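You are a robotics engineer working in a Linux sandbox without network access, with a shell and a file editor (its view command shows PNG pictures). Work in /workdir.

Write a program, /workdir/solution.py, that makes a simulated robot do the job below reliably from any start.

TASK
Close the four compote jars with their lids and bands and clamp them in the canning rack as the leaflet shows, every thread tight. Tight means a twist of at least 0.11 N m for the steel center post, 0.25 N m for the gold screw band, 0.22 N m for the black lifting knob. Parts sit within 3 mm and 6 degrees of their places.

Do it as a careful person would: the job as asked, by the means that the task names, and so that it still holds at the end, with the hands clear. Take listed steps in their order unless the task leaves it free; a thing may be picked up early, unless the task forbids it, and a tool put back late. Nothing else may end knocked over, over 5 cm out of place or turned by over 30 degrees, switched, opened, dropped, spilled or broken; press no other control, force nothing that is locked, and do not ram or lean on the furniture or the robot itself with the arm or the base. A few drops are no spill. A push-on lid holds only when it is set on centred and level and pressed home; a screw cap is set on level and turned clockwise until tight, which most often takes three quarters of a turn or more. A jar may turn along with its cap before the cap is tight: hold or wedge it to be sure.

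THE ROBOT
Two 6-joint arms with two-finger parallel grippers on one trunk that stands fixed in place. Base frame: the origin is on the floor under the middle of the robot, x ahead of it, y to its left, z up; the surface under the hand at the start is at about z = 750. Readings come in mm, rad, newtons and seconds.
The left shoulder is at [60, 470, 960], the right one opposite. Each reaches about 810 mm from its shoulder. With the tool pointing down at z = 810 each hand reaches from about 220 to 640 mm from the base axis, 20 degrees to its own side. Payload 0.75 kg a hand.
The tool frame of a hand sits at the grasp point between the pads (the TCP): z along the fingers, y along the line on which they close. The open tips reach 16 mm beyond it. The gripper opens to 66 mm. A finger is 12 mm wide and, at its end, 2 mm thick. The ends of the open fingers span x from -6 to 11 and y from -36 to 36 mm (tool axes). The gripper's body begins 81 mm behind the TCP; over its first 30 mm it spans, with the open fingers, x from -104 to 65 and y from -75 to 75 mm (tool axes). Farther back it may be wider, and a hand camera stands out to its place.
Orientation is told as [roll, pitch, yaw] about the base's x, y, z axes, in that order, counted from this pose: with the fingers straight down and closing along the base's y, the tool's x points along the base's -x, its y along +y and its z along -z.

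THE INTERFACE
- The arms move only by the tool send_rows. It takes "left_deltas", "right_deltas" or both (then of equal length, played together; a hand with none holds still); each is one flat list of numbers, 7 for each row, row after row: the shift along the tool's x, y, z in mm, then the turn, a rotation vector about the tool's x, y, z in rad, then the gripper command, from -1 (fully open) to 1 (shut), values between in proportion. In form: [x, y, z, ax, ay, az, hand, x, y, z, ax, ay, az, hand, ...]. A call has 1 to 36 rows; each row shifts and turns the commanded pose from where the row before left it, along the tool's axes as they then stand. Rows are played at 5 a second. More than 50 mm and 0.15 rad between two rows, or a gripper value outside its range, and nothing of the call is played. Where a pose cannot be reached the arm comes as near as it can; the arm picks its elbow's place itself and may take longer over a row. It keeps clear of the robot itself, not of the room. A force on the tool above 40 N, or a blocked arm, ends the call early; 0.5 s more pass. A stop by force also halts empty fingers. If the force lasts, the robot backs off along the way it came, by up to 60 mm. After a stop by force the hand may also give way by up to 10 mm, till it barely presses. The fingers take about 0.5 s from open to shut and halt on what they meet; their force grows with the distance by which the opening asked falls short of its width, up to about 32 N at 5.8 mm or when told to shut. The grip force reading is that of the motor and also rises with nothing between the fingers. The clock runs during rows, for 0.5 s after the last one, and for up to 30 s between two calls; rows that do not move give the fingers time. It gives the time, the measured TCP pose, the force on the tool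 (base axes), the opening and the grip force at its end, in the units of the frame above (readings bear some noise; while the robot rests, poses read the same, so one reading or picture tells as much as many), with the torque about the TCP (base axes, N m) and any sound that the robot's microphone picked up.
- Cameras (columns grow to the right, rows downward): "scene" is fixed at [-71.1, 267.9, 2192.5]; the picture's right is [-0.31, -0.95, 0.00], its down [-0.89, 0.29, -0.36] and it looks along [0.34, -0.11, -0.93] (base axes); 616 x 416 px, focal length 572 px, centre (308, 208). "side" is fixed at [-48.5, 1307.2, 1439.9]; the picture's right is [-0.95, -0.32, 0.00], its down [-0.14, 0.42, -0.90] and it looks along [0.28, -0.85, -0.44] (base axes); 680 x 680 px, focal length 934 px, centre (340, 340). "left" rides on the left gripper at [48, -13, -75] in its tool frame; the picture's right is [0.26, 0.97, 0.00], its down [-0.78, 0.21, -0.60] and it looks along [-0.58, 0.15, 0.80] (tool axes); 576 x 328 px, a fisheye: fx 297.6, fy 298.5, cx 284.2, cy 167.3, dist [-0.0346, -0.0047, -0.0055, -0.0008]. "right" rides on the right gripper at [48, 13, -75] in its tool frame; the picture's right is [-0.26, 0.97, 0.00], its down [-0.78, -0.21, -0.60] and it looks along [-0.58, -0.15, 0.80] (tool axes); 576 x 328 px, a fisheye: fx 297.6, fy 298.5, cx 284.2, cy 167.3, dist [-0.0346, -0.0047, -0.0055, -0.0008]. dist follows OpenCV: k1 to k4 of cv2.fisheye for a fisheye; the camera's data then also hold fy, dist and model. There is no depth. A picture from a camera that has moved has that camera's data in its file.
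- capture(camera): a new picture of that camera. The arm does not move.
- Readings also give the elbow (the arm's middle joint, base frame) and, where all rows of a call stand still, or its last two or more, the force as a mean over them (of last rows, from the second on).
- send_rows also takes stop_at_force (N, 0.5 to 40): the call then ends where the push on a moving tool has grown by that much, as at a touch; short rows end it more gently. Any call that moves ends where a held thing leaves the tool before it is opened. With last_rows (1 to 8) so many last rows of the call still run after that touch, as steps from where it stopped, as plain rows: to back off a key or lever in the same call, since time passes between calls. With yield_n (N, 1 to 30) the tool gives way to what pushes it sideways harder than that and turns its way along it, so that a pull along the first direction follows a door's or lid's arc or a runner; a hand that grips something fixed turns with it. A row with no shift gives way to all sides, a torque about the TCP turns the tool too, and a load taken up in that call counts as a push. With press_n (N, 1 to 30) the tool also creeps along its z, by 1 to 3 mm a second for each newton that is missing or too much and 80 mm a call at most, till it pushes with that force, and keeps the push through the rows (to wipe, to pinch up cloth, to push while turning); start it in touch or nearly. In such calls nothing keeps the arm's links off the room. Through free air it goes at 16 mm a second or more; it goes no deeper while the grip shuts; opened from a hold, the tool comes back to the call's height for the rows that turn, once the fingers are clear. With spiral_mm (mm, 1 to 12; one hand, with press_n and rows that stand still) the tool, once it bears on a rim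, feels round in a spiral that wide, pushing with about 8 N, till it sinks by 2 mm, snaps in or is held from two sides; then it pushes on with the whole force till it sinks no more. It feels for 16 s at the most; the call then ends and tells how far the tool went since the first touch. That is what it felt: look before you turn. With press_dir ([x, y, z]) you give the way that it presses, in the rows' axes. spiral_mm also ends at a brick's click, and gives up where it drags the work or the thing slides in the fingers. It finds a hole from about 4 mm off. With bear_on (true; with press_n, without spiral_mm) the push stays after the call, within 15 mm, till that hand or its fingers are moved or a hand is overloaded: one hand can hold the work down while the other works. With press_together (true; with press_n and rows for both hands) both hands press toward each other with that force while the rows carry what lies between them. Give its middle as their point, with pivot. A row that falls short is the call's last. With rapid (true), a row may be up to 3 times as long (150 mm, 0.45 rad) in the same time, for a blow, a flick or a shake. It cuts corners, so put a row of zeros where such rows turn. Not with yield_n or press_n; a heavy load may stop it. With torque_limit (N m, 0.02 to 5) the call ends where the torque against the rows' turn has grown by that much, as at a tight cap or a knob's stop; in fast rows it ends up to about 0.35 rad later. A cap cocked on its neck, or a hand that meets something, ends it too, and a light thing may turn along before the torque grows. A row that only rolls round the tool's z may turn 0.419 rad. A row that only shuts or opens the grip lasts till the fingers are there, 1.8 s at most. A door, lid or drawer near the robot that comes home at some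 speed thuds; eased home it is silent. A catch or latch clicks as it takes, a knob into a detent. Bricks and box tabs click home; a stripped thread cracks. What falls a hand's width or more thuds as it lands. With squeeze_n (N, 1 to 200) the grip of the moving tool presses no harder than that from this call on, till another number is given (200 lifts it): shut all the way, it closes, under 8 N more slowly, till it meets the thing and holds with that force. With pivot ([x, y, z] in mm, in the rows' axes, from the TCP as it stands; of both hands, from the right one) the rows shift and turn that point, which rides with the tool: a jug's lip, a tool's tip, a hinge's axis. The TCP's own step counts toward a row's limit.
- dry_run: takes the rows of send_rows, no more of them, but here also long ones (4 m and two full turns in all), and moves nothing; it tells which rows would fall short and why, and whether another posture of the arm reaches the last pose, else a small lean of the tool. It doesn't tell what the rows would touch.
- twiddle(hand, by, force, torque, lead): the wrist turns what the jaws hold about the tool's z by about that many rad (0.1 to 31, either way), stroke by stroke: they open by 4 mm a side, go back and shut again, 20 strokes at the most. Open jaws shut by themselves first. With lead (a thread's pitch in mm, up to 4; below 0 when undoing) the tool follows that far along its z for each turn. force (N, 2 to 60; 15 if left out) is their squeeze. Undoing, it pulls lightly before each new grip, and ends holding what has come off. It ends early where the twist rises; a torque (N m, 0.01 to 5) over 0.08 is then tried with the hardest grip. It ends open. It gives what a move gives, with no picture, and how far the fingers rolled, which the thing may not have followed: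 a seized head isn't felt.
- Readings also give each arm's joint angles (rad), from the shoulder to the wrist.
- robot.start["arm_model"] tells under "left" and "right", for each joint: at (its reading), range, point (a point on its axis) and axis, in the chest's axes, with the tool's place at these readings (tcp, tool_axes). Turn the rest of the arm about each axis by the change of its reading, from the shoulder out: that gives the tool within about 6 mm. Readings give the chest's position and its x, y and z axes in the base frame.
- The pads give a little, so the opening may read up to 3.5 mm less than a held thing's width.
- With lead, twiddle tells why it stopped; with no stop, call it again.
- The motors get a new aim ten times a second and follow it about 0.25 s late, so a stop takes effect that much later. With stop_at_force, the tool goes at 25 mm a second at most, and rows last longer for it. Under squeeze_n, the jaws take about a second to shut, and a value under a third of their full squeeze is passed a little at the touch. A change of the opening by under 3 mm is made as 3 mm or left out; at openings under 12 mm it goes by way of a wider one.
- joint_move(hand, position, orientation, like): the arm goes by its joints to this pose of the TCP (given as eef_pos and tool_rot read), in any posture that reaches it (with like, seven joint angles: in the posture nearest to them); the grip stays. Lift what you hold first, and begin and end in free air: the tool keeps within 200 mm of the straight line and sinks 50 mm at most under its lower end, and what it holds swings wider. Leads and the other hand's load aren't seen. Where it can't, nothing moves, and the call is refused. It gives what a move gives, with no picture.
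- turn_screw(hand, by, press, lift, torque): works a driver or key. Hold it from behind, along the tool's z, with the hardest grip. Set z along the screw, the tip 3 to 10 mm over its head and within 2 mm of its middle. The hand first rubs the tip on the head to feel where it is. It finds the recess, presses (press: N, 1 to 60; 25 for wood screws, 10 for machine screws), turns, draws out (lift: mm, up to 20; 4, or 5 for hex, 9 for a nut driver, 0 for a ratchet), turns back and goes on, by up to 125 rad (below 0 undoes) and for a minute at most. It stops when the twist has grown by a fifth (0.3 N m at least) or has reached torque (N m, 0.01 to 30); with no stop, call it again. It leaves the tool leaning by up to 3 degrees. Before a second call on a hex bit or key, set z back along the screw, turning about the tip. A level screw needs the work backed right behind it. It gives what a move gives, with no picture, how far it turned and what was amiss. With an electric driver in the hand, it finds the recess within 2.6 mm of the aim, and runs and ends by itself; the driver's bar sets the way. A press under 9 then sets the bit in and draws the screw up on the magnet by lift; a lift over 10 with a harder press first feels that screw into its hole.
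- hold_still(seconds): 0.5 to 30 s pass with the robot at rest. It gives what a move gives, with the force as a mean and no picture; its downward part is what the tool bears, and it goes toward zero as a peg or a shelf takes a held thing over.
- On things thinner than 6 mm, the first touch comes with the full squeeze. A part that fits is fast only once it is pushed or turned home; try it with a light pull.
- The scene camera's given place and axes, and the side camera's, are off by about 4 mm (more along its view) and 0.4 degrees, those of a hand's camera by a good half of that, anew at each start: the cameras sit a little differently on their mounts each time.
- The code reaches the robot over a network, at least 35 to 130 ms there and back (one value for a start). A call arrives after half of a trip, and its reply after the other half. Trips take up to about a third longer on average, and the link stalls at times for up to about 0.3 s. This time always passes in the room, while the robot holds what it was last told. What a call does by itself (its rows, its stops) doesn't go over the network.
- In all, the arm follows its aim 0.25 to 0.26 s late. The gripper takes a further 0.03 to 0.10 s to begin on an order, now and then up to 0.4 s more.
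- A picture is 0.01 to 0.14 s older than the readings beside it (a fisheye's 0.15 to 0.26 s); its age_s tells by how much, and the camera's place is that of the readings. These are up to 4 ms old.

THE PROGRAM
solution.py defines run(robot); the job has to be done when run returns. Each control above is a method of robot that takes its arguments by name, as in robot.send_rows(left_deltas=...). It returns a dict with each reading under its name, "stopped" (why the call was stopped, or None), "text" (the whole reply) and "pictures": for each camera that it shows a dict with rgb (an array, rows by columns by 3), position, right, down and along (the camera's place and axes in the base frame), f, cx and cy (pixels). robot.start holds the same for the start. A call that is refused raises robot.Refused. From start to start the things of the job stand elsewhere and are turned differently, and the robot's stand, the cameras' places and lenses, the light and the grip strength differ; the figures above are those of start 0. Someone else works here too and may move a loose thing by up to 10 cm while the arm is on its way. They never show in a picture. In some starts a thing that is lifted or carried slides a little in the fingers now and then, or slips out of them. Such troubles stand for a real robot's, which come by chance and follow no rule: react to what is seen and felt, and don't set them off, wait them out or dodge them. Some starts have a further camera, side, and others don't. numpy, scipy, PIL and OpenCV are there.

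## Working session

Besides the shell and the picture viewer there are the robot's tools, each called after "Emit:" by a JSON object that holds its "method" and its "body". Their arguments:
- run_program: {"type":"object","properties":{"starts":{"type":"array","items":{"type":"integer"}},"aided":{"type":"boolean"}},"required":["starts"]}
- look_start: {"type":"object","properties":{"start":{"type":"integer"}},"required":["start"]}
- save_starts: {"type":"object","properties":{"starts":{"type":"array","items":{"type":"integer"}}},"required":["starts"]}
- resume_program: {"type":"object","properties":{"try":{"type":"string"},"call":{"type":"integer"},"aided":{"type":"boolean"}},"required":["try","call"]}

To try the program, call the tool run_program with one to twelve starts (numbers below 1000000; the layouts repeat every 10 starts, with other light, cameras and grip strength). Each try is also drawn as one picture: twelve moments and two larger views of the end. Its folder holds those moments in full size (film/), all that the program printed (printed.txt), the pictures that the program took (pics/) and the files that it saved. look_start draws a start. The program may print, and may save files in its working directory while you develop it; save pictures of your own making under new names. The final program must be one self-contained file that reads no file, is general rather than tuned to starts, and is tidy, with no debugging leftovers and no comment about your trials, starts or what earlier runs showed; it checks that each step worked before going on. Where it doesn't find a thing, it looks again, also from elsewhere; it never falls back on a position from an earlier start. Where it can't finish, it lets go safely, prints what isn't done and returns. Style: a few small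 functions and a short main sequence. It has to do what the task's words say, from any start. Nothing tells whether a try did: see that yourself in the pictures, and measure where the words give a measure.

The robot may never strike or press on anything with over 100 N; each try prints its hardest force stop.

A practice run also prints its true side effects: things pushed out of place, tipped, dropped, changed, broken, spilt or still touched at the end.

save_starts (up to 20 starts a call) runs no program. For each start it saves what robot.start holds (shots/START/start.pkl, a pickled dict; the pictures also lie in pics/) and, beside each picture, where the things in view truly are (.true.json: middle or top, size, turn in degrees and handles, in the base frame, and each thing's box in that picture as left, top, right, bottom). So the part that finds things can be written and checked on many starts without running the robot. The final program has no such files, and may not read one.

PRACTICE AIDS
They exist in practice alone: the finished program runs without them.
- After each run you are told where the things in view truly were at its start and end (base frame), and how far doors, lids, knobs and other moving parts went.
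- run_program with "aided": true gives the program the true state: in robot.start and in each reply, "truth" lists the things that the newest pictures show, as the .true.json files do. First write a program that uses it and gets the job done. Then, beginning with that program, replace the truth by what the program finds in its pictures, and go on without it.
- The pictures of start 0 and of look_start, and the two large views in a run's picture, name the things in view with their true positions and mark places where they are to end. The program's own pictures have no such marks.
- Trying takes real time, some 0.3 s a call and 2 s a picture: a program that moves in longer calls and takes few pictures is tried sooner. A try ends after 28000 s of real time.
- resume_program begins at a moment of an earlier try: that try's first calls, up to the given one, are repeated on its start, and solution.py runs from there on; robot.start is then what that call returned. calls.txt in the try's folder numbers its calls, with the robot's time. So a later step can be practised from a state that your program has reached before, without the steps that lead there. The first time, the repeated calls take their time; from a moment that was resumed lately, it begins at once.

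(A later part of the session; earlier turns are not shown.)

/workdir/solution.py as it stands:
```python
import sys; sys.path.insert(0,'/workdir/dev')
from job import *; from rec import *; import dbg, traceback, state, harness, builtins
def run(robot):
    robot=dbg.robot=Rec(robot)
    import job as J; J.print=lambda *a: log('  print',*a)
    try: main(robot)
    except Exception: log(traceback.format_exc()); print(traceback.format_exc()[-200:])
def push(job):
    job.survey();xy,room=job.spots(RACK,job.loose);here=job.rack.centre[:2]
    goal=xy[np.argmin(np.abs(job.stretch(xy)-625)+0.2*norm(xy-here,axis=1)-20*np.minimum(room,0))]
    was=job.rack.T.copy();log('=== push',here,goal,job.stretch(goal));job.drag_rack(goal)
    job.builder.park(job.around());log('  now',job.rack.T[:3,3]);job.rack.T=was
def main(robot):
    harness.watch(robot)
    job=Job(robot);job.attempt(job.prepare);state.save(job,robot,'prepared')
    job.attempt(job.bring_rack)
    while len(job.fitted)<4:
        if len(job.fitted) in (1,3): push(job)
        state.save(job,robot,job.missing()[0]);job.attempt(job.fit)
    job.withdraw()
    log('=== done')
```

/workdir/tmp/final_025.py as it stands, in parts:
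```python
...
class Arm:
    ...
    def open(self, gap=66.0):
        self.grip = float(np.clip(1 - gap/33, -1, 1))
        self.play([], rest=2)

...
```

```bash
cd /workdir; sleep 2; sed -n 861,1200p tmp/final.py
```

```text
    def headroom(self, T, things, wide=22):
        """How far the hand at T, with what it holds, would have to rise to pass over the board and the things."""
        P = hand_points(self.gap if self.held else 66)
        P = apply(T, np.r_[P, apply(self.held.T, HULLS[self.held.kind.name])] if self.held else P)
        return 27 + max([BOARD - P[:, 2].min()] + [
            t.top - P[norm(P[:, :2] - t.centre[:2], axis=1) < t.radius + wide, 2].min(initial=np.inf) for t in things])

    def travel(self, T, things):
        """Go to T, passing over the things on the way; what is held is carried no higher than that takes."""
        self.parked, now, T, step = False, self.tool, self.within_reach(T), 18 if self.held else 30
        way = [now] + self.line(now, T, step)
        xy, z = np.array([S[:2, 3] for S in way]), np.array([S[2, 3] for S in way])
        need = z + [self.headroom(S, things, min(10 + 0.4*norm(p - xy[-1]), 22)) for S, p in zip(way, xy)]
        fixed = [0, -1] if self.held else slice(None)
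        need[fixed] = np.maximum(need, z)[fixed]
        k = np.arange(len(way))
        way = [lift(S, rise) for S, rise in zip(way, (need - 1.3*step*np.abs(k - k[:, None])).max(1) - z)]
        up = self.line(now, way[0], 25) + way[:1] if way[0][2, 3] > now[2, 3] + 2 else []
        down = way[-1:] + self.line(way[-1], T, 25) if way[-1][2, 3] > T[2, 3] + 2 else []
        moved = self.trace(up + way[1:] + down, rest=3)
        self.check_hold()
        if not moved:
            raise Trouble('the arm was stopped on its way')

    def park(self, things):
        if not self.parked:
            self.travel(self.upright([140, 710*np.sign(self.shoulder[1]), 1020]), things)
            self.parked = True
            self.reset()

    def check_hold(self):
        if self.held and (self.gap < 2.5 or 'left the tool' in self.reply['text']):
            self.held, self.lost = None, Thing(self.held.kind, self.tool @ self.held.T)
            raise Trouble(f'the {self.lost.kind.name} has slipped out')
        if self.held and abs(self.gap - self.width) > 3 + 0.15*self.width:
            self.width = self.gap
            raise Trouble(f'the {self.held.kind.name} is not held as it should be')

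    def views(self, thing, things):
        """Pictures of a thing from above, from one side after another."""
        out = (thing.centre - self.shoulder)*[1, 1, 0]
        for spin, aside in ((0, 0), (1.6, 18), (-1.6, 18)):
            T = self.upright([*(thing.centre - unit(out)*max(norm(out) - 580, 0)*0.3)[:2], thing.top + 60], spin) @ pose([aside, 0, 0])
            self.travel(lift(T, max(self.headroom(T, things), 0)), things + [thing])
            yield self.look()

    def grasps(self, thing, things, leans, inside):
        """Tool poses that can take the thing, best first; inside tells where the board is, whose edge may be in the way."""
        kind, tilted = thing.kind, np.sin(thing.tilt) > 0.12
        R = thing.T[:3, :3] if tilted else rot(swing(thing.T[:3, 2], [0, 0, np.sign(thing.T[2, 2])])) @ thing.T[:3, :3]
        step = kind.period if kind.period and not tilted and kind.name != 'rack' else np.pi/12
        spins = np.arange(0, 2*np.pi - 0.01, step) + (np.arctan2(R[2, 1], R[2, 0]) + np.pi/2 if tilted else 0)
        point, floor = apply(thing.T, [0, 0, kind.tips + (6 if tilted else 4)]), thing.points[:, 2].min()
        ways = [(a, a[2]) for a in np.c_[np.cos(spins), np.sin(spins)] @ R[:, :2].T if abs(a[2]) < 0.55]
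        ranked = []
        for across, slope in ways + [(a, 0) for a, slope in ways if abs(slope) > 0.15]:
            frame = rot_z(np.arctan2(across[1], across[0]) - np.pi/2) @ rot([np.arcsin(slope), 0, 0])
            askew = abs(across[2] - slope)
            for lean in leans:
                pad = [3, 0, 10 if tilted else 12] if tilted or lean else [0.8, 0, 12]
                T = pose(point - [0, 0, askew*kind.width/2], frame @ rot_y(lean) @ DOWN) @ pose(-np.array(pad))
                P = apply(T, hand_points(kind.opening))
                rise, edge = max(floor + 1.2 - P[:, 2].min(), 0), np.max(BOARD + 1.2 - P[:, 2], where=inside(P[:, :2]) > -1, initial=0)
                T = lift(T, max(rise, edge) if edge < 5.5 else rise)
                q, slant = self.inverse(T), norm(swing(-T[:3, 2], R[:, 2]))
                if self.allows(T) and q[2] > 0.56 and rise < 6 + 8*askew and (kind.name != 'plate' or slant < 0.55):
                    room = min(clearance(T @ pose([0, 0, -back]), kind.opening, things, floor) for back in (0, 25))
                    strain = 0.7*abs(q[5]) + 20*max(0.75 - q[2], 0) + 6*max(0.6 - q[4], 0)
                    risk = min(edge, 9) - min(room, 7) + 6*sum(norm(S[:3] - T[:3], axis=0) @ [20, 20, 20, 1] < 15 for S in self.tried)
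                    ranked.append((strain + risk + 8*abs(lean) + 16*abs(across[2]) + 30*askew, room, T))
        return [T for _, room, T in sorted(ranked, key=lambda r: r[0]) if room > 0]

    def grasp(self, thing, T, things):
        """Close the fingers on the thing, with the tool at T."""
        kind, grip = thing.kind, inv(thing.T) @ T
        self.tried.append(T)
        above = pose([0, 0, -max(thing.top - T[2, 3] + 30, 28)])
        self.grip = float(np.clip(1 - kind.opening/33, -1, 1))
        self.travel(T @ above, things + [thing])
        view = self.look()
        slack = [3, 0.04, 0.04] if thing.tilt > 0.12 else [1.5, 0.012, 0.012]
        fit = search([view], alone(kind), [thing.T], [4, 4, *slack, 0.1], 6, screens_of(things, thing))
        if fit.share < 0.55*kind.clear:
            raise Trouble(f'the {kind.name} has moved')
        W = fit.T if thing.tilt > 0.12 else level(fit.T, fit.T[2, 3])
        if not kind.period:
            W = pose(W[:3, 3], rot(swing(thing.T[:3, 2], W[:3, 2])) @ thing.T[:3, :3])
        T = W @ grip
        self.settle(T @ pose([0, 0, -max(thing.top - T[2, 3] + 22, 20)]), within=2, short=(-4, 4))
        self.go(T @ pose([0, 0, -5]), step=12)
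        self.close_on(Thing(kind, W), T)

    def close_on(self, thing, T):
        kind = thing.kind
        for near_enough in (2.5, 8):
            if self.settle(T, within=0.9) or norm(self.tool[:3, 3] - T[:3, 3]) < near_enough:
                break
            self.reset()
        else:
            raise Trouble(f'something keeps the fingers from the {kind.name}')
        self.shut()
        self.held, self.width = Thing(kind, inv(self.tool) @ thing.T), self.gap
        self.held.T[1, 3] -= apply(self.held.T, [0, 0, kind.tips])[1]
        if not (0.85 if thing.tilt < 0.12 else 0.6)*kind.width - 3 < self.gap < kind.width + 10:
            self.held = None
            raise Trouble(f'the fingers missed the {kind.name}')

    def weigh_up(self, view):
        """Update where the held thing sits in the fingers, in which it may have slid or swung."""
        kind, pads = self.held.kind, self.tool @ pose([3, 0, 11])
        if kind.period == np.pi/3 and self.gap < 1.05*kind.width:  # a hexagon turns its flats to the pads
            self.held.T = self.held.T @ pose(R=rot_z(wrap(np.arctan2(self.held.T[1, 1], self.held.T[1, 0]), kind.period)))
        fit = search([view], alone(kind), [self.tool @ self.held.T], [1.5, 1.5, 1.5, 0.05, 0.05, 0.05])
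        if fit.share < 0.8*kind.clear:
            guesses = [lift(pads @ pose(R=rot_y(a)) @ inv(pads) @ self.tool @ self.held.T, -down)
                       for down in np.arange(0, kind.height - kind.tips + 3, 5) for a in np.arange(-0.6, 0.7, 0.2)]
            other = search([view], alone(kind), guesses, [3, 3, 3, 0.12, 0.12, 0.1], 7)
            fit = other if other.share > fit.share + 0.12 else fit
        if fit.share > 0.5*kind.clear:
            self.held.T = inv(self.tool) @ fit.T

    def release(self):
        """Open the fingers and draw back along them."""
        kind, self.held = self.held and self.held.kind, None
        self.relax()
        self.open(kind.opening if kind else min(self.gap + 14, 66))
        self.go(self.tool @ pose([0, 0, -max(kind.height - kind.tips + 14, 35) if kind else -50]), step=15)

    def set_down(self, W, things):
        """Put the held thing on the board, at about pose W; gives it as it lies there."""
        kind, place = self.held.kind, np.r_[Thing(self.held.kind, W).centre[:2], BOARD]
        self.travel(lift(W @ inv(self.held.T), 22), things)
        self.weigh_up(self.look())
        R = (self.tool @ self.held.T)[:3, :3]
        W = resting(kind, rot(swing(R[:, 2], W[:3, 2])) @ R, place)
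        T = W @ inv(self.held.T)
        T = lift(T, max(BOARD + 1 - apply(T, hand_points(self.gap))[:, 2].min(), 0))
        self.settle(T, self.held.centre[2], within=2.5, short=(3, 9))
        self.step(lift(T, -2.5), self.held.centre[2])
        self.check_hold()
        self.release()
        return Thing(kind, W)


# ---- The job ----

RACK = KINDS['rack']
ATTEMPTS = 8
LEANS = np.radians(np.arange(-52.5, 53, 7.5))

# In the leaflet's order: height of each part's seat in the rack, how far above its seat the part
# meets the assembly, how far it is screwed down, and the twist that makes it tight.
Step = namedtuple('Step', 'seat entry thread twist')
STEPS = {'post': Step(20.2, 7, 3, 0.11), 'jar': Step(5, 13.5, 0, 0), 'lid': Step(61, 6, 0, 0), 'band': Step(56.7, 18, 5, 0.25),
         'plate': Step(80.2, 36.3, 0, 0), 'collar': Step(95.2, 21.3, 0, 0), 'knob': Step(107.7, 8.8, 8, 0.22)}


def top_grip(kind):
    """The tool's pose on an upright part, in the part's frame."""
    return pose([0, 0, kind.tips + 16], rot_z(-np.pi/2) @ DOWN) @ pose([-0.5, 0, 0])


def sits(found, seat, thread=0):
    D = inv(seat) @ found
    return norm(D[:2, 3]) < 4 and -2.3 < D[2, 3] < 2.3 + thread and D[2, 2] > 0.997


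def is_apple(view, jar):
    """Whether the compote is yellow rather than purple."""
    P = np.array([(*xy, z) for xy in around(12) + around(12, 0.8) + around(5) for z in (15, 25, 35, 45, 55)])
    uv = view.pixels(apply(inv(view.T) @ jar.T, P))
    yellow = np.average(colours(view.sample(view.rgb, uv))[:, 1], weights=view.sees(uv) + 1e-3)
    return yellow > 0.15


class Job:
    def __init__(self, robot):
        self.robot = robot
        self.hands = [Hand(robot, side) for side in ('left', 'right')]
        self.rack, self.fitting, self.fitted, self.loose, self.phantoms, self.doubted = None, None, [], [], [], []
        self.shift, self.sightings, self.seat, self.lost = np.zeros(2), [], None, None

    def assembly(self):
        return [self.rack] + [Thing(t.kind, self.rack.T @ t.T) for t in self.fitted] if self.rack else []

    def around(self, but=None):
        return self.assembly() + [t for t in self.loose if t is not but]

    def overview(self):
        """Move the arms aside, take the scene camera's picture and see whether the rack has been pushed away."""
        for hand in self.hands:
            hand.park(self.around())
        view = View(self.robot.capture(camera='scene')['pictures']['scene'])
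        if self.rack:
            was = pose([*-self.shift, 0]) @ self.rack.T
            fit = search([view], self.group(), [was @ pose(R=rot_z(a)) for a in np.arange(-0.6, 0.7, 0.15)], [5, 5, 1, 0.004, 0.004, 0.1], 140)
            if fit.share > 0.35 and norm(offset(inv(was) @ fit.T)*[1, 1, 0, 0, 0, 50]) > 8:
                self.rack.T = level(pose([*self.shift, 0]) @ fit.T, BOARD)
        return Plan(view, self.shift)

    def survey(self):
        """List the loose things that the scene camera shows."""
        plan = self.plan = self.overview()
        self.board, self.loose = plan.board + self.shift, []
        self.rack = self.rack or plan.find('rack', 1, [])[0]
        for name, kind in KINDS.items():
            if kind is not RACK:
                count = kind.count - sum(t.kind is kind for t in self.fitted)
                self.loose += plan.find(name, count, self.around() + [t for t in self.phantoms if t.kind is kind])

    def study_rack(self, hand):
        """Look at the rack from several postures; gives what the joints read and where the rack appeared at each."""
        seen, rack = [], self.rack
        out = (rack.centre - hand.shoulder)*[1, 1, 0]
        for back, z, spin in ((20, 900, 1.2), (70, 900, 0), (20, 930, -1.2), (-10, 900, -2.4)):
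            hand.travel(hand.upright(hand.shoulder*[1, 1, 0] + unit(out)*(min(norm(out), 660) - back) + [0, 0, z], spin), self.around())
            view = hand.look()
            guesses = [rack.T @ pose(R=rot_z(a)) for a in (np.arange(-0.72, 0.8, 0.09) if not seen else [0])]
            fit = search([view], alone(RACK), guesses, [8, 8, 12, 0.08, 0.08, 0.1], 45)
            if fit.share > 0.42:
                rack = Thing(RACK, fit.T @ pose(R=rot_z(-np.pi/2*np.round(yaw(inv(self.rack.T) @ fit.T)*2/np.pi))))
                seen.append((hand.side, hand.read, inv(hand.tool) @ rack.T, fit.spread))
        hand.park(self.around())
        if len(seen) < 2:
            raise Trouble('the rack was not found')
        return seen

    def calibrate(self, hands):
        """Find the errors of both arms' joint readings, and the rack's pose, that agree best with all looks at the rack."""
        self.sightings.append([look for hand in hands for look in self.study_rack(hand)])

        def misses(x):
            places, errors = x[12:].reshape(-1, 3), {hand.side: (hand, error) for hand, error in zip(self.hands, x[:12].reshape(2, 6))}
            return np.concatenate([x[:12]/np.tile([0.015, 0.025, 0.025, 0.05, 0.05, 0.05], 2)] + [
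                offset(inv(pose([*place[:2], BOARD], rot_z(place[2]))) @ errors[side][0].forward(q + errors[side][1]) @ S)
                / np.hypot(spread, [0.5]*3 + [0.003]*3) for place, looks in zip(places, self.sightings) for side, q, S, spread in looks])
        x = np.r_[np.zeros(12), np.tile([*self.rack.T[:2, 3], yaw(self.rack.T)], len(self.sightings))]
        x = least_squares(misses, x, loss='soft_l1', x_scale=[0.01]*12 + [3, 3, 0.01]*len(self.sightings)).x
        self.hands[0].error, self.hands[1].error = x[:6], x[6:12]
        self.rack = Thing(RACK, pose([*x[-3:-1], BOARD], rot_z(x[-1])))

    def inside(self, xy):
        """How far inside the board's edge that is."""
        return np.minimum(xy - self.board.min(0), self.board.max(0) - xy).min(-1)

    def spots(self, kind, things, keep_off=()):
        """Free places on the board for a thing of that kind, with the room about each."""
        low, high = self.board.min(0), self.board.max(0)
        edge = kind.radius if kind is RACK else min(kind.radius, 40) + 14
        xy = np.mgrid[low[0] + edge:high[0] - edge:12, low[1] + edge:high[1] - edge:12].reshape(2, -1).T
        circles = [(t.centre[:2], t.kind.radius) for t in things] + [(self.pin, 5)] + list(keep_off)
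        return xy, np.min([norm(xy - c, axis=1) - r for c, r in circles], 0) - kind.radius

    def plan_move(self, hand, thing, keep_off):
        """How this hand could bring the thing nearer to standing upright under the builder: a rank, the grasp and the thing's new pose."""
        kind, things = thing.kind, self.around(thing)
        xy, room = self.spots(kind, things, keep_off)
        far, own = norm(xy - self.builder.shoulder[:2], axis=1), norm(xy - hand.shoulder[:2], axis=1)
        cost = -np.minimum(room, 30) - 0.2*np.minimum(self.inside(xy), 90) + 0.02*norm(xy - thing.centre[:2], axis=1)
        cost += 0.3*np.maximum(own - 560, 0) + 0.3*np.maximum(far - 560, 0)
        fits = (room > 8) & (own > 250) & (own < 700)
        gains = not self.stands_free(thing) or len(keep_off) > 0 or far < norm((thing.centre - self.builder.shoulder)[:2]) - 30
        handy = fits & (own > 360) & (own < 500) & (room > 20)
        stood = lambda T: level(thing.T, 0)[:3, :3]
        tipped = lambda angle: lambda T: rot(-T[:3, 1]*np.copysign(angle, T[2, 0])) @ thing.T[:3, :3]
        ways = [(stood, fits & (far < 568) & (far > 250)), (stood, fits & gains & (own < 600))]
        ways += [(tipped(angle), handy & (thing.tilt > angle + 0.1)) for angle in (1.8, 1.68, 1.55, 1.2)] + [(tipped(0), handy & (not self.stands_free(thing)))]
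        grasps = hand.grasps(thing, things, LEANS, self.inside)
        for rank, (turned, allowed) in enumerate(ways):
            options = [(T, turned(T)) for T in grasps]
            options = [(T, R) for T, R in options if (R @ inv(thing.T[:3, :3]) @ T[:3, 2])[2] < -0.42 and R[2, 2] > thing.T[2, 2] - 0.02][:40]
            places = xy[allowed][np.argsort(cost[allowed])]
            for place in np.r_[places[:1], places[1::max(len(places)//14, 1)]]:
                for T, R in options:
                    W = self.put_pose(hand, thing, T, R, place, things)
                    if W is not None:
                        return rank, T, W
        return np.inf, None, None

    def move_aside(self, hand, thing, keep_off=()):
        """Move a thing that this hand has just seen, with the other hand if that does it better; gives the thing at its new place."""
        rank, T, W = self.plan_move(hand, thing, keep_off)
        if rank > 0 and self.plan_move(self.other(hand), thing, keep_off)[0] < rank:
            hand, thing = self.examine(thing, self.other(hand))
            rank, T, W = self.plan_move(hand, thing, keep_off)
        if T is None:
            if not self.fitted and self.rack.apart(thing.points) < 20:
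                xy, room = self.spots(RACK, self.loose, [(p[:2], 28) for p in thing.points])
                self.drag_rack(xy[np.argmin(norm(xy - self.rack.centre[:2], axis=1) - 20*np.minimum(room, 0))])
            raise Trouble(f'there is no way to move the {thing.kind.name}')
        hand.grasp(thing, T, self.around(thing))
        self.loose.remove(thing)
        self.loose.append(hand.set_down(W, self.around()))
        return self.loose[-1]

    def put_pose(self, hand, thing, T, R, place, things):
        """A pose for the thing at a place, turned so that the hand, holding it as at T, can put it there; or None."""
        grip, best = inv(thing.T) @ T, (np.inf, None)
        out = np.arctan2(*(place - hand.shoulder[:2])[::-1])
        yaws = out + np.array([-np.pi/2, np.pi/2]) - np.arctan2(R[1, 2], R[0, 2]) if abs(R[2, 2]) < 0.9 else np.arange(16)*np.pi/8
        for a in yaws:
            W = resting(thing.kind, rot_z(a) @ R, np.r_[place, BOARD])
            q = hand.inverse(W @ grip)
            cost = abs(q[5] - hand.inverse(T)[5])*0.3 + abs(q[3]) + 8*max(0.75 - q[2], 0) + 4*max(0.6 - q[4], 0)
            if cost < best[0] and q[2] > 0.56 and hand.allows(W @ grip) and clearance(W @ grip, thing.kind.opening, things, BOARD - 2) > 2:
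                best = cost, W
        return best[1]

    def other(self, hand):
        return self.hands[hand is self.hands[0]]

    def examine(self, thing, hand=None, twins=None):
        """The hand that is to deal with a loose thing, and the thing as that hand sees it, apart from the rack and from its twins."""
        far = lambda hand: norm((thing.centre - hand.shoulder)[:2])
        hand = hand or (self.builder if far(self.builder) < 600 else min(self.hands, key=far))
        self.other(hand).park(self.around())
        hand.grip, views = -1.0, []
        for view in hand.views(thing, self.around(thing)):
            if norm((thing.centre - self.rack.centre)[:2]) < RACK.radius + thing.kind.radius + 40*bool(twins):
                self.track(hand)
                view.ignore(self.group(), self.rack.T)
            for twin in twins or []:
                view.cover(twin.points)
            views.append(view)
            found = find(views, thing, self.assembly(), 30 if twins is None else 45)
            sure = found and (len(views) > 1 or twins is None and self.inside(found.centre[:2]) > found.radius)
            if sure and all(norm(found.centre - twin.centre) > 13 for twin in twins or []):
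                self.loose = [t for t in self.loose if t is not thing and t.apart([found.centre]) > 0] + [found]
                return hand, found
        self.phantoms.append(thing)
        raise Trouble(f'the {thing.kind.name} is not where it was seen')

    def stands_free(self, thing):
        return thing.tilt < 0.12 and thing.T[2, 3] < BOARD + 4 and self.rack.apart([thing.T[:3, 3]]) > thing.kind.radius - 3

    def floors(self, xy):
        """Heights at which a thing may have come to rest there."""
        tops = [t.T[2, 3] + t.kind.bulk[0][1] for t in self.assembly()]
        near = norm(xy - self.rack.centre[:2]) < RACK.radius + 50
        return np.arange(BOARD, max(tops) + 8, 11) if near else [TABLE, BOARD, BOARD + 11]
```

```bash
cd /workdir; sleep 2; sed -n 1201,1600p tmp/final.py
```

```text
    def seek(self, lost):
        """Look for a lost thing where the scene has changed and where it was last seen; gives the hand that sees it, and the thing."""
        self.loose = [t for t in self.loose if t.kind is not lost.kind or norm(t.centre - lost.centre) > 10]
        plan, twins = self.overview(), [t for t in self.around() if t.kind is lost.kind and t.score > 0.1]
        guesses = plan.changes(self.plan, lost, self.floors) + plan.find(lost.kind.name, 1, self.around())
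        places = [np.r_[lost.centre[:2], z] for z in self.floors(lost.centre[:2])]
        guesses.insert(1, Thing(lost.kind, pose(places[len(places)//2]), 0, places))
        for guess in guesses:
            try:
                return self.examine(guess, twins=twins)
            except Trouble as trouble:
                print(trouble)
        raise Trouble(f'the {lost.kind.name} is nowhere to be seen')

    def retrieve(self):
        """Find the part that has gone astray, and stand it on the board unless it has come down on a seat of its own."""
        hand, self.lost = self.seek(self.lost)
        found = inv(self.rack.T) @ self.lost.T
        for seat in self.seats(self.lost, hand.view) if self.lost.kind is self.fitting else []:
            if sits(found, seat, STEPS[self.fitting.name].thread):
                self.loose.remove(self.lost)
                self.lost, self.seat = None, pose(seat[:3, 3], rot_z(yaw(found)))
                return
        for _ in range(5):
            if self.stands_free(self.lost) and self.lost.T[2, 3] > BOARD - 5:
                self.lost, self.phantoms = None, []
                return
            self.lost = self.move_aside(hand, self.lost)
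            hand, self.lost = self.examine(self.lost)
        raise Trouble(f'the {self.lost.kind.name} does not stand up')

    def fetch(self, kind):
        """Have the builder take a thing of that kind from straight above; gives the seat that it is meant for."""
        thing = min((t for t in self.loose if t.kind is kind), key=lambda t: norm(t.centre - self.builder.shoulder) - 3000*min(t.score, 0.15))
        for _ in range(6):
            hand, thing = self.examine(thing)
            grasps = hand.grasps(thing, self.around(thing), [0], self.inside) if hand is self.builder and thing.tilt < 0.12 else []
            if grasps:
                seats = self.seats(thing, hand.view)
                if not seats:
                    raise Trouble(f'there is no place left for this {kind.name}')
                hand.grasp(thing, grasps[0], self.around(thing))
                self.loose.remove(thing)
                return seats[0]
            thing = self.move_aside(hand, thing)
        raise Trouble(f'the {kind.name} could not be brought within reach')

    def seats(self, thing, view):
        """The free places for the thing, in the rack's frame: blueberry jars front and back, apple jars left and right."""
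        kind, z = thing.kind, STEPS[thing.kind.name].seat
        seats = [pose([0, 0, z])] if kind.count == 1 else [pose([*xy, z], rot_z(k*np.pi/2)) for k, xy in enumerate(around(POCKET))]
        if kind.name == 'jar':
            seats = seats[int(is_apple(view, thing))::2]
        stacks = [(seat, self.stack(seat)) for seat in seats]
        return [pose([*stack[-1].T[:2, 3], z]) if stack else seat for seat, stack in stacks if not any(t.kind is kind for t in stack)]

    def stack(self, seat):
        """The fitted parts that share the seat's axis."""
        return [t for t in self.fitted if norm(t.T[:2, 3] - seat[:2, 3]) < 20]

    def group(self):
        return alone(RACK) + [(t.kind.shape, t.T) for t in self.fitted]

    def track(self, hand, part=None):
        """Update the rack's pose from the hand's last picture, in which the held thing or another part may hide it."""
        view, group, was, sigma = hand.view, self.group(), level(self.rack.T, BOARD), [2, 2, 0.7, 0.004, 0.004, 0.03]
        screens = [(hand.held.kind.shape, hand.tool @ hand.held.T)] if hand.held else [(part.kind.shape, part.T)] if part else []
        fit = search([view], group, [was], sigma, 0, screens)
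        if fit.share < 0.55:
            guesses = [was @ pose(R=rot_z(a)) for a in np.arange(-0.3, 0.31, 0.06)]
            other = search([view], group, guesses, sigma, 25, screens)
            fit = other if other.count > 1.15*fit.count + 5 else fit
        if fit.share > 0.4 and fit.count > 30:
            self.rack.T = fit.T

    def prepare(self):
        """Find the things, calibrate both arms and choose the one that is to build."""
        self.rack = None
        self.survey()
        self.builder, rough = min(self.hands, key=lambda hand: norm(self.rack.centre - hand.shoulder)), self.rack
        self.calibrate(self.hands)
        self.shift = self.rack.centre[:2] - rough.centre[:2]
        self.survey()
        self.pin = next(t for t in self.loose if t.kind.name == 'post').centre[:2]

    def stretch(self, xy):
        """How far the builder must reach for the farthest pocket, with the rack at xy."""
        pockets = np.array(around(POCKET)) @ self.rack.T[:2, :2].T
        return np.max([norm(xy + p - self.builder.shoulder[:2], axis=-1) for p in pockets], 0)

    def drag_rack(self, goal):
        """Slide the rack to a place, by its stud or by the post that is on it."""
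        hand, things = self.builder, self.around()
        handle = things.pop(bool(self.fitted))
        self.other(hand).park(self.around())
        grasps = hand.grasps(handle, things, LEANS, self.inside)
        if not grasps:
            raise Trouble('there is no way to take hold of the rack')
        hand.grasp(handle, grasps[0], things)
        hand.held = Thing(RACK, hand.held.T @ inv(handle.T) @ self.rack.T)
        T, shift = hand.tool, np.r_[goal - self.rack.centre[:2], 0]
        hand.go(*[pose(shift*k) @ T for k in (0.35, 0.7, 1 + 8/norm(shift))], step=10, free=False)
        hand.check_hold()
        self.rack = Thing(RACK, level(hand.tool @ hand.held.T, BOARD))
        hand.release()
        if not self.fitted:
            self.calibrate([hand])

    def bring_rack(self, reach=582):
        """Survey the board; while a pocket cannot be reached from straight above, clear a lane and slide the rack along it."""
        for _ in range(12):
            self.survey()
            if self.stretch(self.rack.centre[:2]) < reach:
                return
            here, xy = self.rack.centre[:2], self.spots(RACK, [])[0]
            xy = xy[self.stretch(xy) < 570]
            lanes = np.linspace(here, xy, 14)
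            gaps = lambda centre, radius: norm(lanes - centre, axis=2) - RACK.radius - radius
            in_way = np.array([g.min(0) < np.minimum(g[0] - 2, 10) for g in (gaps(t.centre[:2], t.kind.radius) for t in self.loose)])
            best = np.argmin(in_way.sum(0) + 0.01*norm(xy - here, axis=1) + 99*(gaps(self.pin, 10.5).min(0) < 14))
            if in_way[:, best].any():
                self.move_aside(*self.examine(self.loose[in_way[:, best].argmax()]), [(c, RACK.radius + 8) for c in lanes[:, best]])
            else:
                self.drag_rack(xy[best])
        raise Trouble('the rack could not be brought within reach')

    def room(self, T, kind, seat):
        """How far the builder's open hand at T stays from all that is not under the seat."""
        axis = (self.rack.T @ seat)[:2, 3]
        return clearance(T, kind.opening, [t for t in self.around() if norm(t.centre[:2] - axis) > 15], BOARD)

    def stroke(self, kind, seat):
        """The widest span of roll angles over which the hand is clear while it holds a part on its seat."""
        hand, angles = self.builder, np.arange(-2.65, 2.76, 0.05)
        q = hand.inverse(hand.within_reach(self.rack.T @ seat @ top_grip(kind)))
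        room = np.array([self.room(hand.forward([*q[:5], a]), kind, seat) for a in angles])
        blocked = np.flatnonzero(np.r_[True, room < 3, True])
        k = np.diff(blocked).argmax()
        return angles[blocked[k] + np.minimum(room[blocked[k]:][:8], 6.5).argmax()], angles[blocked[k + 1] - 2]

    def turned(self, kind, seat, grip):
        """The seat, turned as suits the part and leaves room for a hand with that grip; for a thread, to the start of a stroke."""
        hand, start = self.builder, STEPS[kind.name].twist and self.stroke(kind, seat)[0]

        def cost(S):
            T = hand.within_reach(self.rack.T @ S @ grip)
            if STEPS[kind.name].twist:
                return abs(hand.inverse(T)[5] - start - step/2)
            return 99*(not hand.allows(T)) - min(self.room(T, kind, seat), 7) + 0.3*norm(rotvec(T[:3, :3] @ DOWN))
        step = kind.period or np.pi/36
        return min((seat @ pose(R=rot_z(a)) for a in np.arange(0, 2*np.pi - 0.01, step)), key=cost)

    def over(self, seat, height):
        """The tool's pose with the held part that high over its seat."""
        return self.rack.T @ lift(seat, height) @ inv(self.builder.held.T)

    def standing(self, seat):
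        """Where the held part's foot is, counted from its seat."""
        return offset(inv(self.rack.T @ seat) @ self.builder.tool @ self.builder.held.T)*[1, 1, 1, 57.3, 57.3, 57.3]

    def lower(self, seat, step):
        """From just over its entry, lower the held part as far as it goes; True if that is home, or the start of its thread."""
        hand = self.builder
        hand.sink(self.standing(seat)[2] - step.entry + 2.5)
        for _ in range(14):
            was = self.standing(seat)[2]
            if was > step.thread + 4:
                hand.step(self.over(seat, max(was - 6, step.thread)), hand.held.T[2, 3])
            if self.standing(seat)[2] > was - 1.5:
                hand.press(2)
            if self.standing(seat)[2] > was - 1:
                break
        hand.check_hold()
        return self.standing(seat)[2] < step.thread + min((step.entry - step.thread)/2 + 0.3, 4)

    def rack_near(self, *poses):
        """The rack's pose in a new picture, near one of these; it may hang from the held part."""
        hand, guesses = self.builder, [T @ pose(R=rot_z(a)) for T in poses for a in np.arange(-0.3, 0.31, 0.06)]
        fit = search([hand.look()], self.group(), guesses, [3, 3, 3, 0.05, 0.05, 0.08], 14, [(hand.held.kind.shape, hand.tool @ hand.held.T)])
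        return fit.T

    def caught(self, seat, step):
        """Give the held part its first stroke and a light pull; if its thread has caught, it stays put or takes the rack along."""
        hand = self.builder
        if not step.twist or hand.held.kind.name == 'band':
            return True
        hand.twist(self.stroke(hand.held.kind, seat)[1], step.twist)
        rack, was = self.rack_near(self.rack.T), hand.tool
        hand.step(lift(was, 8))
        rise = hand.tool[2, 3] - was[2, 3]
        if rise > 2.5:
            rise -= (self.rack_near(rack, hand.tool @ inv(was) @ rack) - rack)[2, 3]
            if rise < 2.5:
                hand.step(was)
        return rise < 2.5

    def insert(self, seat, step):
        """Put the held part on its seat, or on the start of its thread; if it misses, try a little to each side."""
        hand, kind = self.builder, self.builder.held.kind
        hand.travel(self.over(seat, step.entry + 20), self.around())
        for k, side in enumerate([(0, 0)]*3 + around(1.0) + around(1.8, np.pi/4)):
            aside = pose([*side, 0]) @ seat
            for within, short in ((2, (4, 9)), (0.5 if kind.count == 1 else 0.7, (2, 5.5)))[k > 0:]:
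                hand.weigh_up(hand.look())
                if hand.held.T[2, 2] > -0.985 or abs(hand.held.T[2, 3] - kind.tips - 16) > 7:
                    raise Trouble(f'the {kind.name} has slid in the fingers')
                self.track(hand)
                hand.settle(self.over(aside, step.entry), hand.held.T[2, 3], within, short)
                hand.check_hold()
            if self.lower(aside, step) and self.caught(seat, step):
                return
            hand.go(lift(hand.tool, step.entry + 10 - self.standing(seat)[2]), self.over(aside, step.entry + 10), step=8)
        raise Trouble(f'the {kind.name} does not go onto its seat')

    def sight(self, kind, seat):
        """Look at a part that should be on its seat, and at the rack under it; its pose in the rack, or None if it is not there."""
        view, sigma = self.builder.look(), [1.5, 1.5, 1, 0.01, 0.01, 0.08]
        self.track(self.builder, Thing(kind, self.rack.T @ seat))
        screens = [(t.kind.shape, t.T) for t in self.assembly()]
        fit = search([view], alone(kind), [self.rack.T @ seat], sigma, 0, screens)
        if fit.share < 0.8*kind.clear:
            guesses = [self.rack.T @ seat @ pose([0, 0, z], rot_z(a)) for a in np.arange(0, kind.period + 0.01, 0.15) for z in (-3, 0, 3)]
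            other = search([view], alone(kind), guesses, sigma, 4, screens)
            fit = other if other.share > fit.share + 0.08 else fit
        return inv(self.rack.T) @ fit.T if fit.share > 0.6*kind.clear else None

    def look_again(self, kind, seat):
        """Like sight, but from above and from one side after another."""
        hand = self.builder
        for spin in (0, 1.2, -1.2):
            hand.travel(hand.upright(apply(self.rack.T @ seat, [0, 0, kind.height + 45]), spin), self.around())
            found = self.sight(kind, seat)
            if found is not None:
                return found
        self.seat, self.lost = None, Thing(kind, self.rack.T @ seat)
        raise Trouble(f'the {kind.name} is not on its seat')

    def regrip(self, kind, roll):
        """Let go of a part that is on its thread, roll back and take it again, centred by sight."""
        hand = self.builder
        seat = pose([*self.seat[:2, 3], self.seat[2, 3] + self.standing(self.seat)[2]])
        hand.held = None
        hand.relax()
        hand.open(kind.opening)
        back = hand.q[5] - roll + 0.1
        hand.follow([hand.q - [0, 0, 0, 0, 0, back - (back % kind.period if kind.period else 0.1)]])
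        facing = rot_z(yaw(inv(self.rack.T) @ hand.tool @ inv(top_grip(kind))))
        found = self.sight(kind, pose(seat[:3, 3], facing))
        if found is None:
            raise Trouble(f'the {kind.name} is not seen between the fingers')
        W = self.rack.T @ pose(found[:3, 3], facing)
        hand.close_on(Thing(kind, W), W @ top_grip(kind))

    def screw(self):
        """Turn the part on the seat, stroke by stroke, till it is tight."""
        hand, kind, step = self.builder, self.fitting, STEPS[self.fitting.name]
        start, end = self.stroke(kind, self.seat)
        if not hand.held:
            found = self.look_again(kind, lift(self.seat, step.thread/2))
            part = Thing(kind, self.rack.T @ self.turned(kind, found, top_grip(kind)))
            hand.grasp(part, part.T @ top_grip(kind), self.around())
        for _ in range(16):
            if hand.q[5] > end - 0.6:
                self.regrip(kind, start)
            hand.press(1)
            tight = hand.twist(end, step.twist)
            hand.check_hold()
            if tight:
                return
        raise Trouble(f'the {kind.name} does not get tight')

    def accept(self):
        """Let go of the part and see that it sits where it should."""
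        hand, kind, step, seat, found = self.builder, self.fitting, STEPS[self.fitting.name], self.seat, None
        if hand.held:
            seat = pose(seat[:3, 3], rot_z(yaw(inv(self.rack.T) @ hand.tool @ hand.held.T)))
            hand.release()
            found = self.sight(kind, seat)
        if found is None or not sits(found, seat):
            found = self.look_again(kind, seat)
        if not sits(found, seat):
            if not step.twist:
                self.seat, self.lost = None, Thing(kind, self.rack.T @ found)
            raise Trouble(f'the {kind.name} does not sit right')
        self.fitted.append(Thing(kind, pose([*found[:2, 3]*(kind.count > 1), step.seat], rot_z(yaw(found)))))
        for part in self.stack(seat):
            part.T[:2, 3] = self.fitted[-1].T[:2, 3]
        self.phantoms, self.seat = [], None

    def missing(self):
        """The names of the parts that are still to be fitted, in order."""
        return [name for name in STEPS for _ in range(KINDS[name].count - sum(t.kind.name == name for t in self.fitted))]

    def fit(self):
        """Fetch the next part and fit it, or go on with the one that is on its seat already."""
        while self.doubted and self.seat is None:
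            lid = self.doubted.pop()
            self.fitted.remove(lid)
            self.fitting, self.seat = lid.kind, lid.T
            self.accept()
        hand = self.builder
        if self.seat is None:
            kind = self.fitting = KINDS[self.missing()[0]]
            step = STEPS[kind.name]
            if kind.name == 'plate':  # it will hide the rack, so the rack is sighted beforehand from the same posture
                hand.travel(self.rack.T @ pose([0, 0, step.seat + step.entry + kind.tips + 20], DOWN), self.around())
                hand.look()
                self.track(hand)
            self.bring_rack(600)
            seat = self.turned(kind, self.fetch(kind), inv(hand.held.T))
            self.insert(seat, step)
            self.seat = seat
        if STEPS[self.fitting.name].twist:
            self.screw()
        self.accept()

    def let_go(self):
        """Free both hands: a part that is on its seat stays there, any other is put on the board."""
        for hand in self.hands:
            if hand.held and hand.held.kind is not RACK and (self.seat is None or hand is not self.builder):
                try:
                    hand.lost = self.put_away(hand)
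                except Trouble as trouble:
                    print(trouble)
                if hand.held:
                    hand.lost = Thing(hand.held.kind, hand.tool @ hand.held.T)
            if hand.lost and hand.lost.kind is not RACK and self.seat is None:
                self.lost = hand.lost
                self.doubted = [t for t in self.fitted if t.kind.name == 'lid' and self.stack(t.T)[-1] is t]
            hand.lost = None
            if not hand.parked:
                hand.release()

    def put_away(self, hand):
        thing, things = Thing(hand.held.kind, hand.tool @ hand.held.T), self.around()
        xy, room = self.spots(thing.kind, things)
        cost = -np.minimum(room, 25) + 0.3*np.abs(norm(xy - hand.shoulder[:2], axis=1) - 470).clip(80)
        for place in xy[np.argsort(cost)[:200:4]]:
            W = self.put_pose(hand, thing, hand.tool, level(thing.T, 0)[:3, :3], place, things)
            if W is not None:
                return hand.set_down(W, things)

    def attempt(self, action):
        """Do a step of the job; where it goes wrong, let go, find what has gone astray and begin it anew."""
        for k in range(ATTEMPTS):
            try:
                if k:
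                    self.let_go()
                if self.lost:
                    self.retrieve()
                return action()
            except (Trouble, self.robot.Refused) as trouble:
                print(f'{trouble}: trying again')
                self.phantoms = self.phantoms if k % 3 < 2 else []
        raise Trouble('a step failed again and again')

    def withdraw(self):
        """Leave both hands empty and out of the way, as far as that can be done."""
        for action in [self.let_go] + [lambda hand=hand: hand.park(self.around()) for hand in self.hands]:
            try:
                action()
            except Exception as error:
                print(error)


def run(robot):
    job = Job(robot)
    try:
        job.attempt(job.prepare)
        job.attempt(job.bring_rack)
        while job.missing():
            job.attempt(job.fit)
        print('The jars are closed and clamped in the rack.')
    except Exception as error:
        print(f'Giving up: {error}. Not fitted: {", ".join(job.missing())}.')
    job.withdraw()
```

```bash
cd /workdir; cp tmp/final_025.py solution.py; python3 -m pyflakes solution.py 2>/dev/null; python3 -c "import ast;ast.parse(open('solution.py').read());print('ok')"
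```

```text
ok
```

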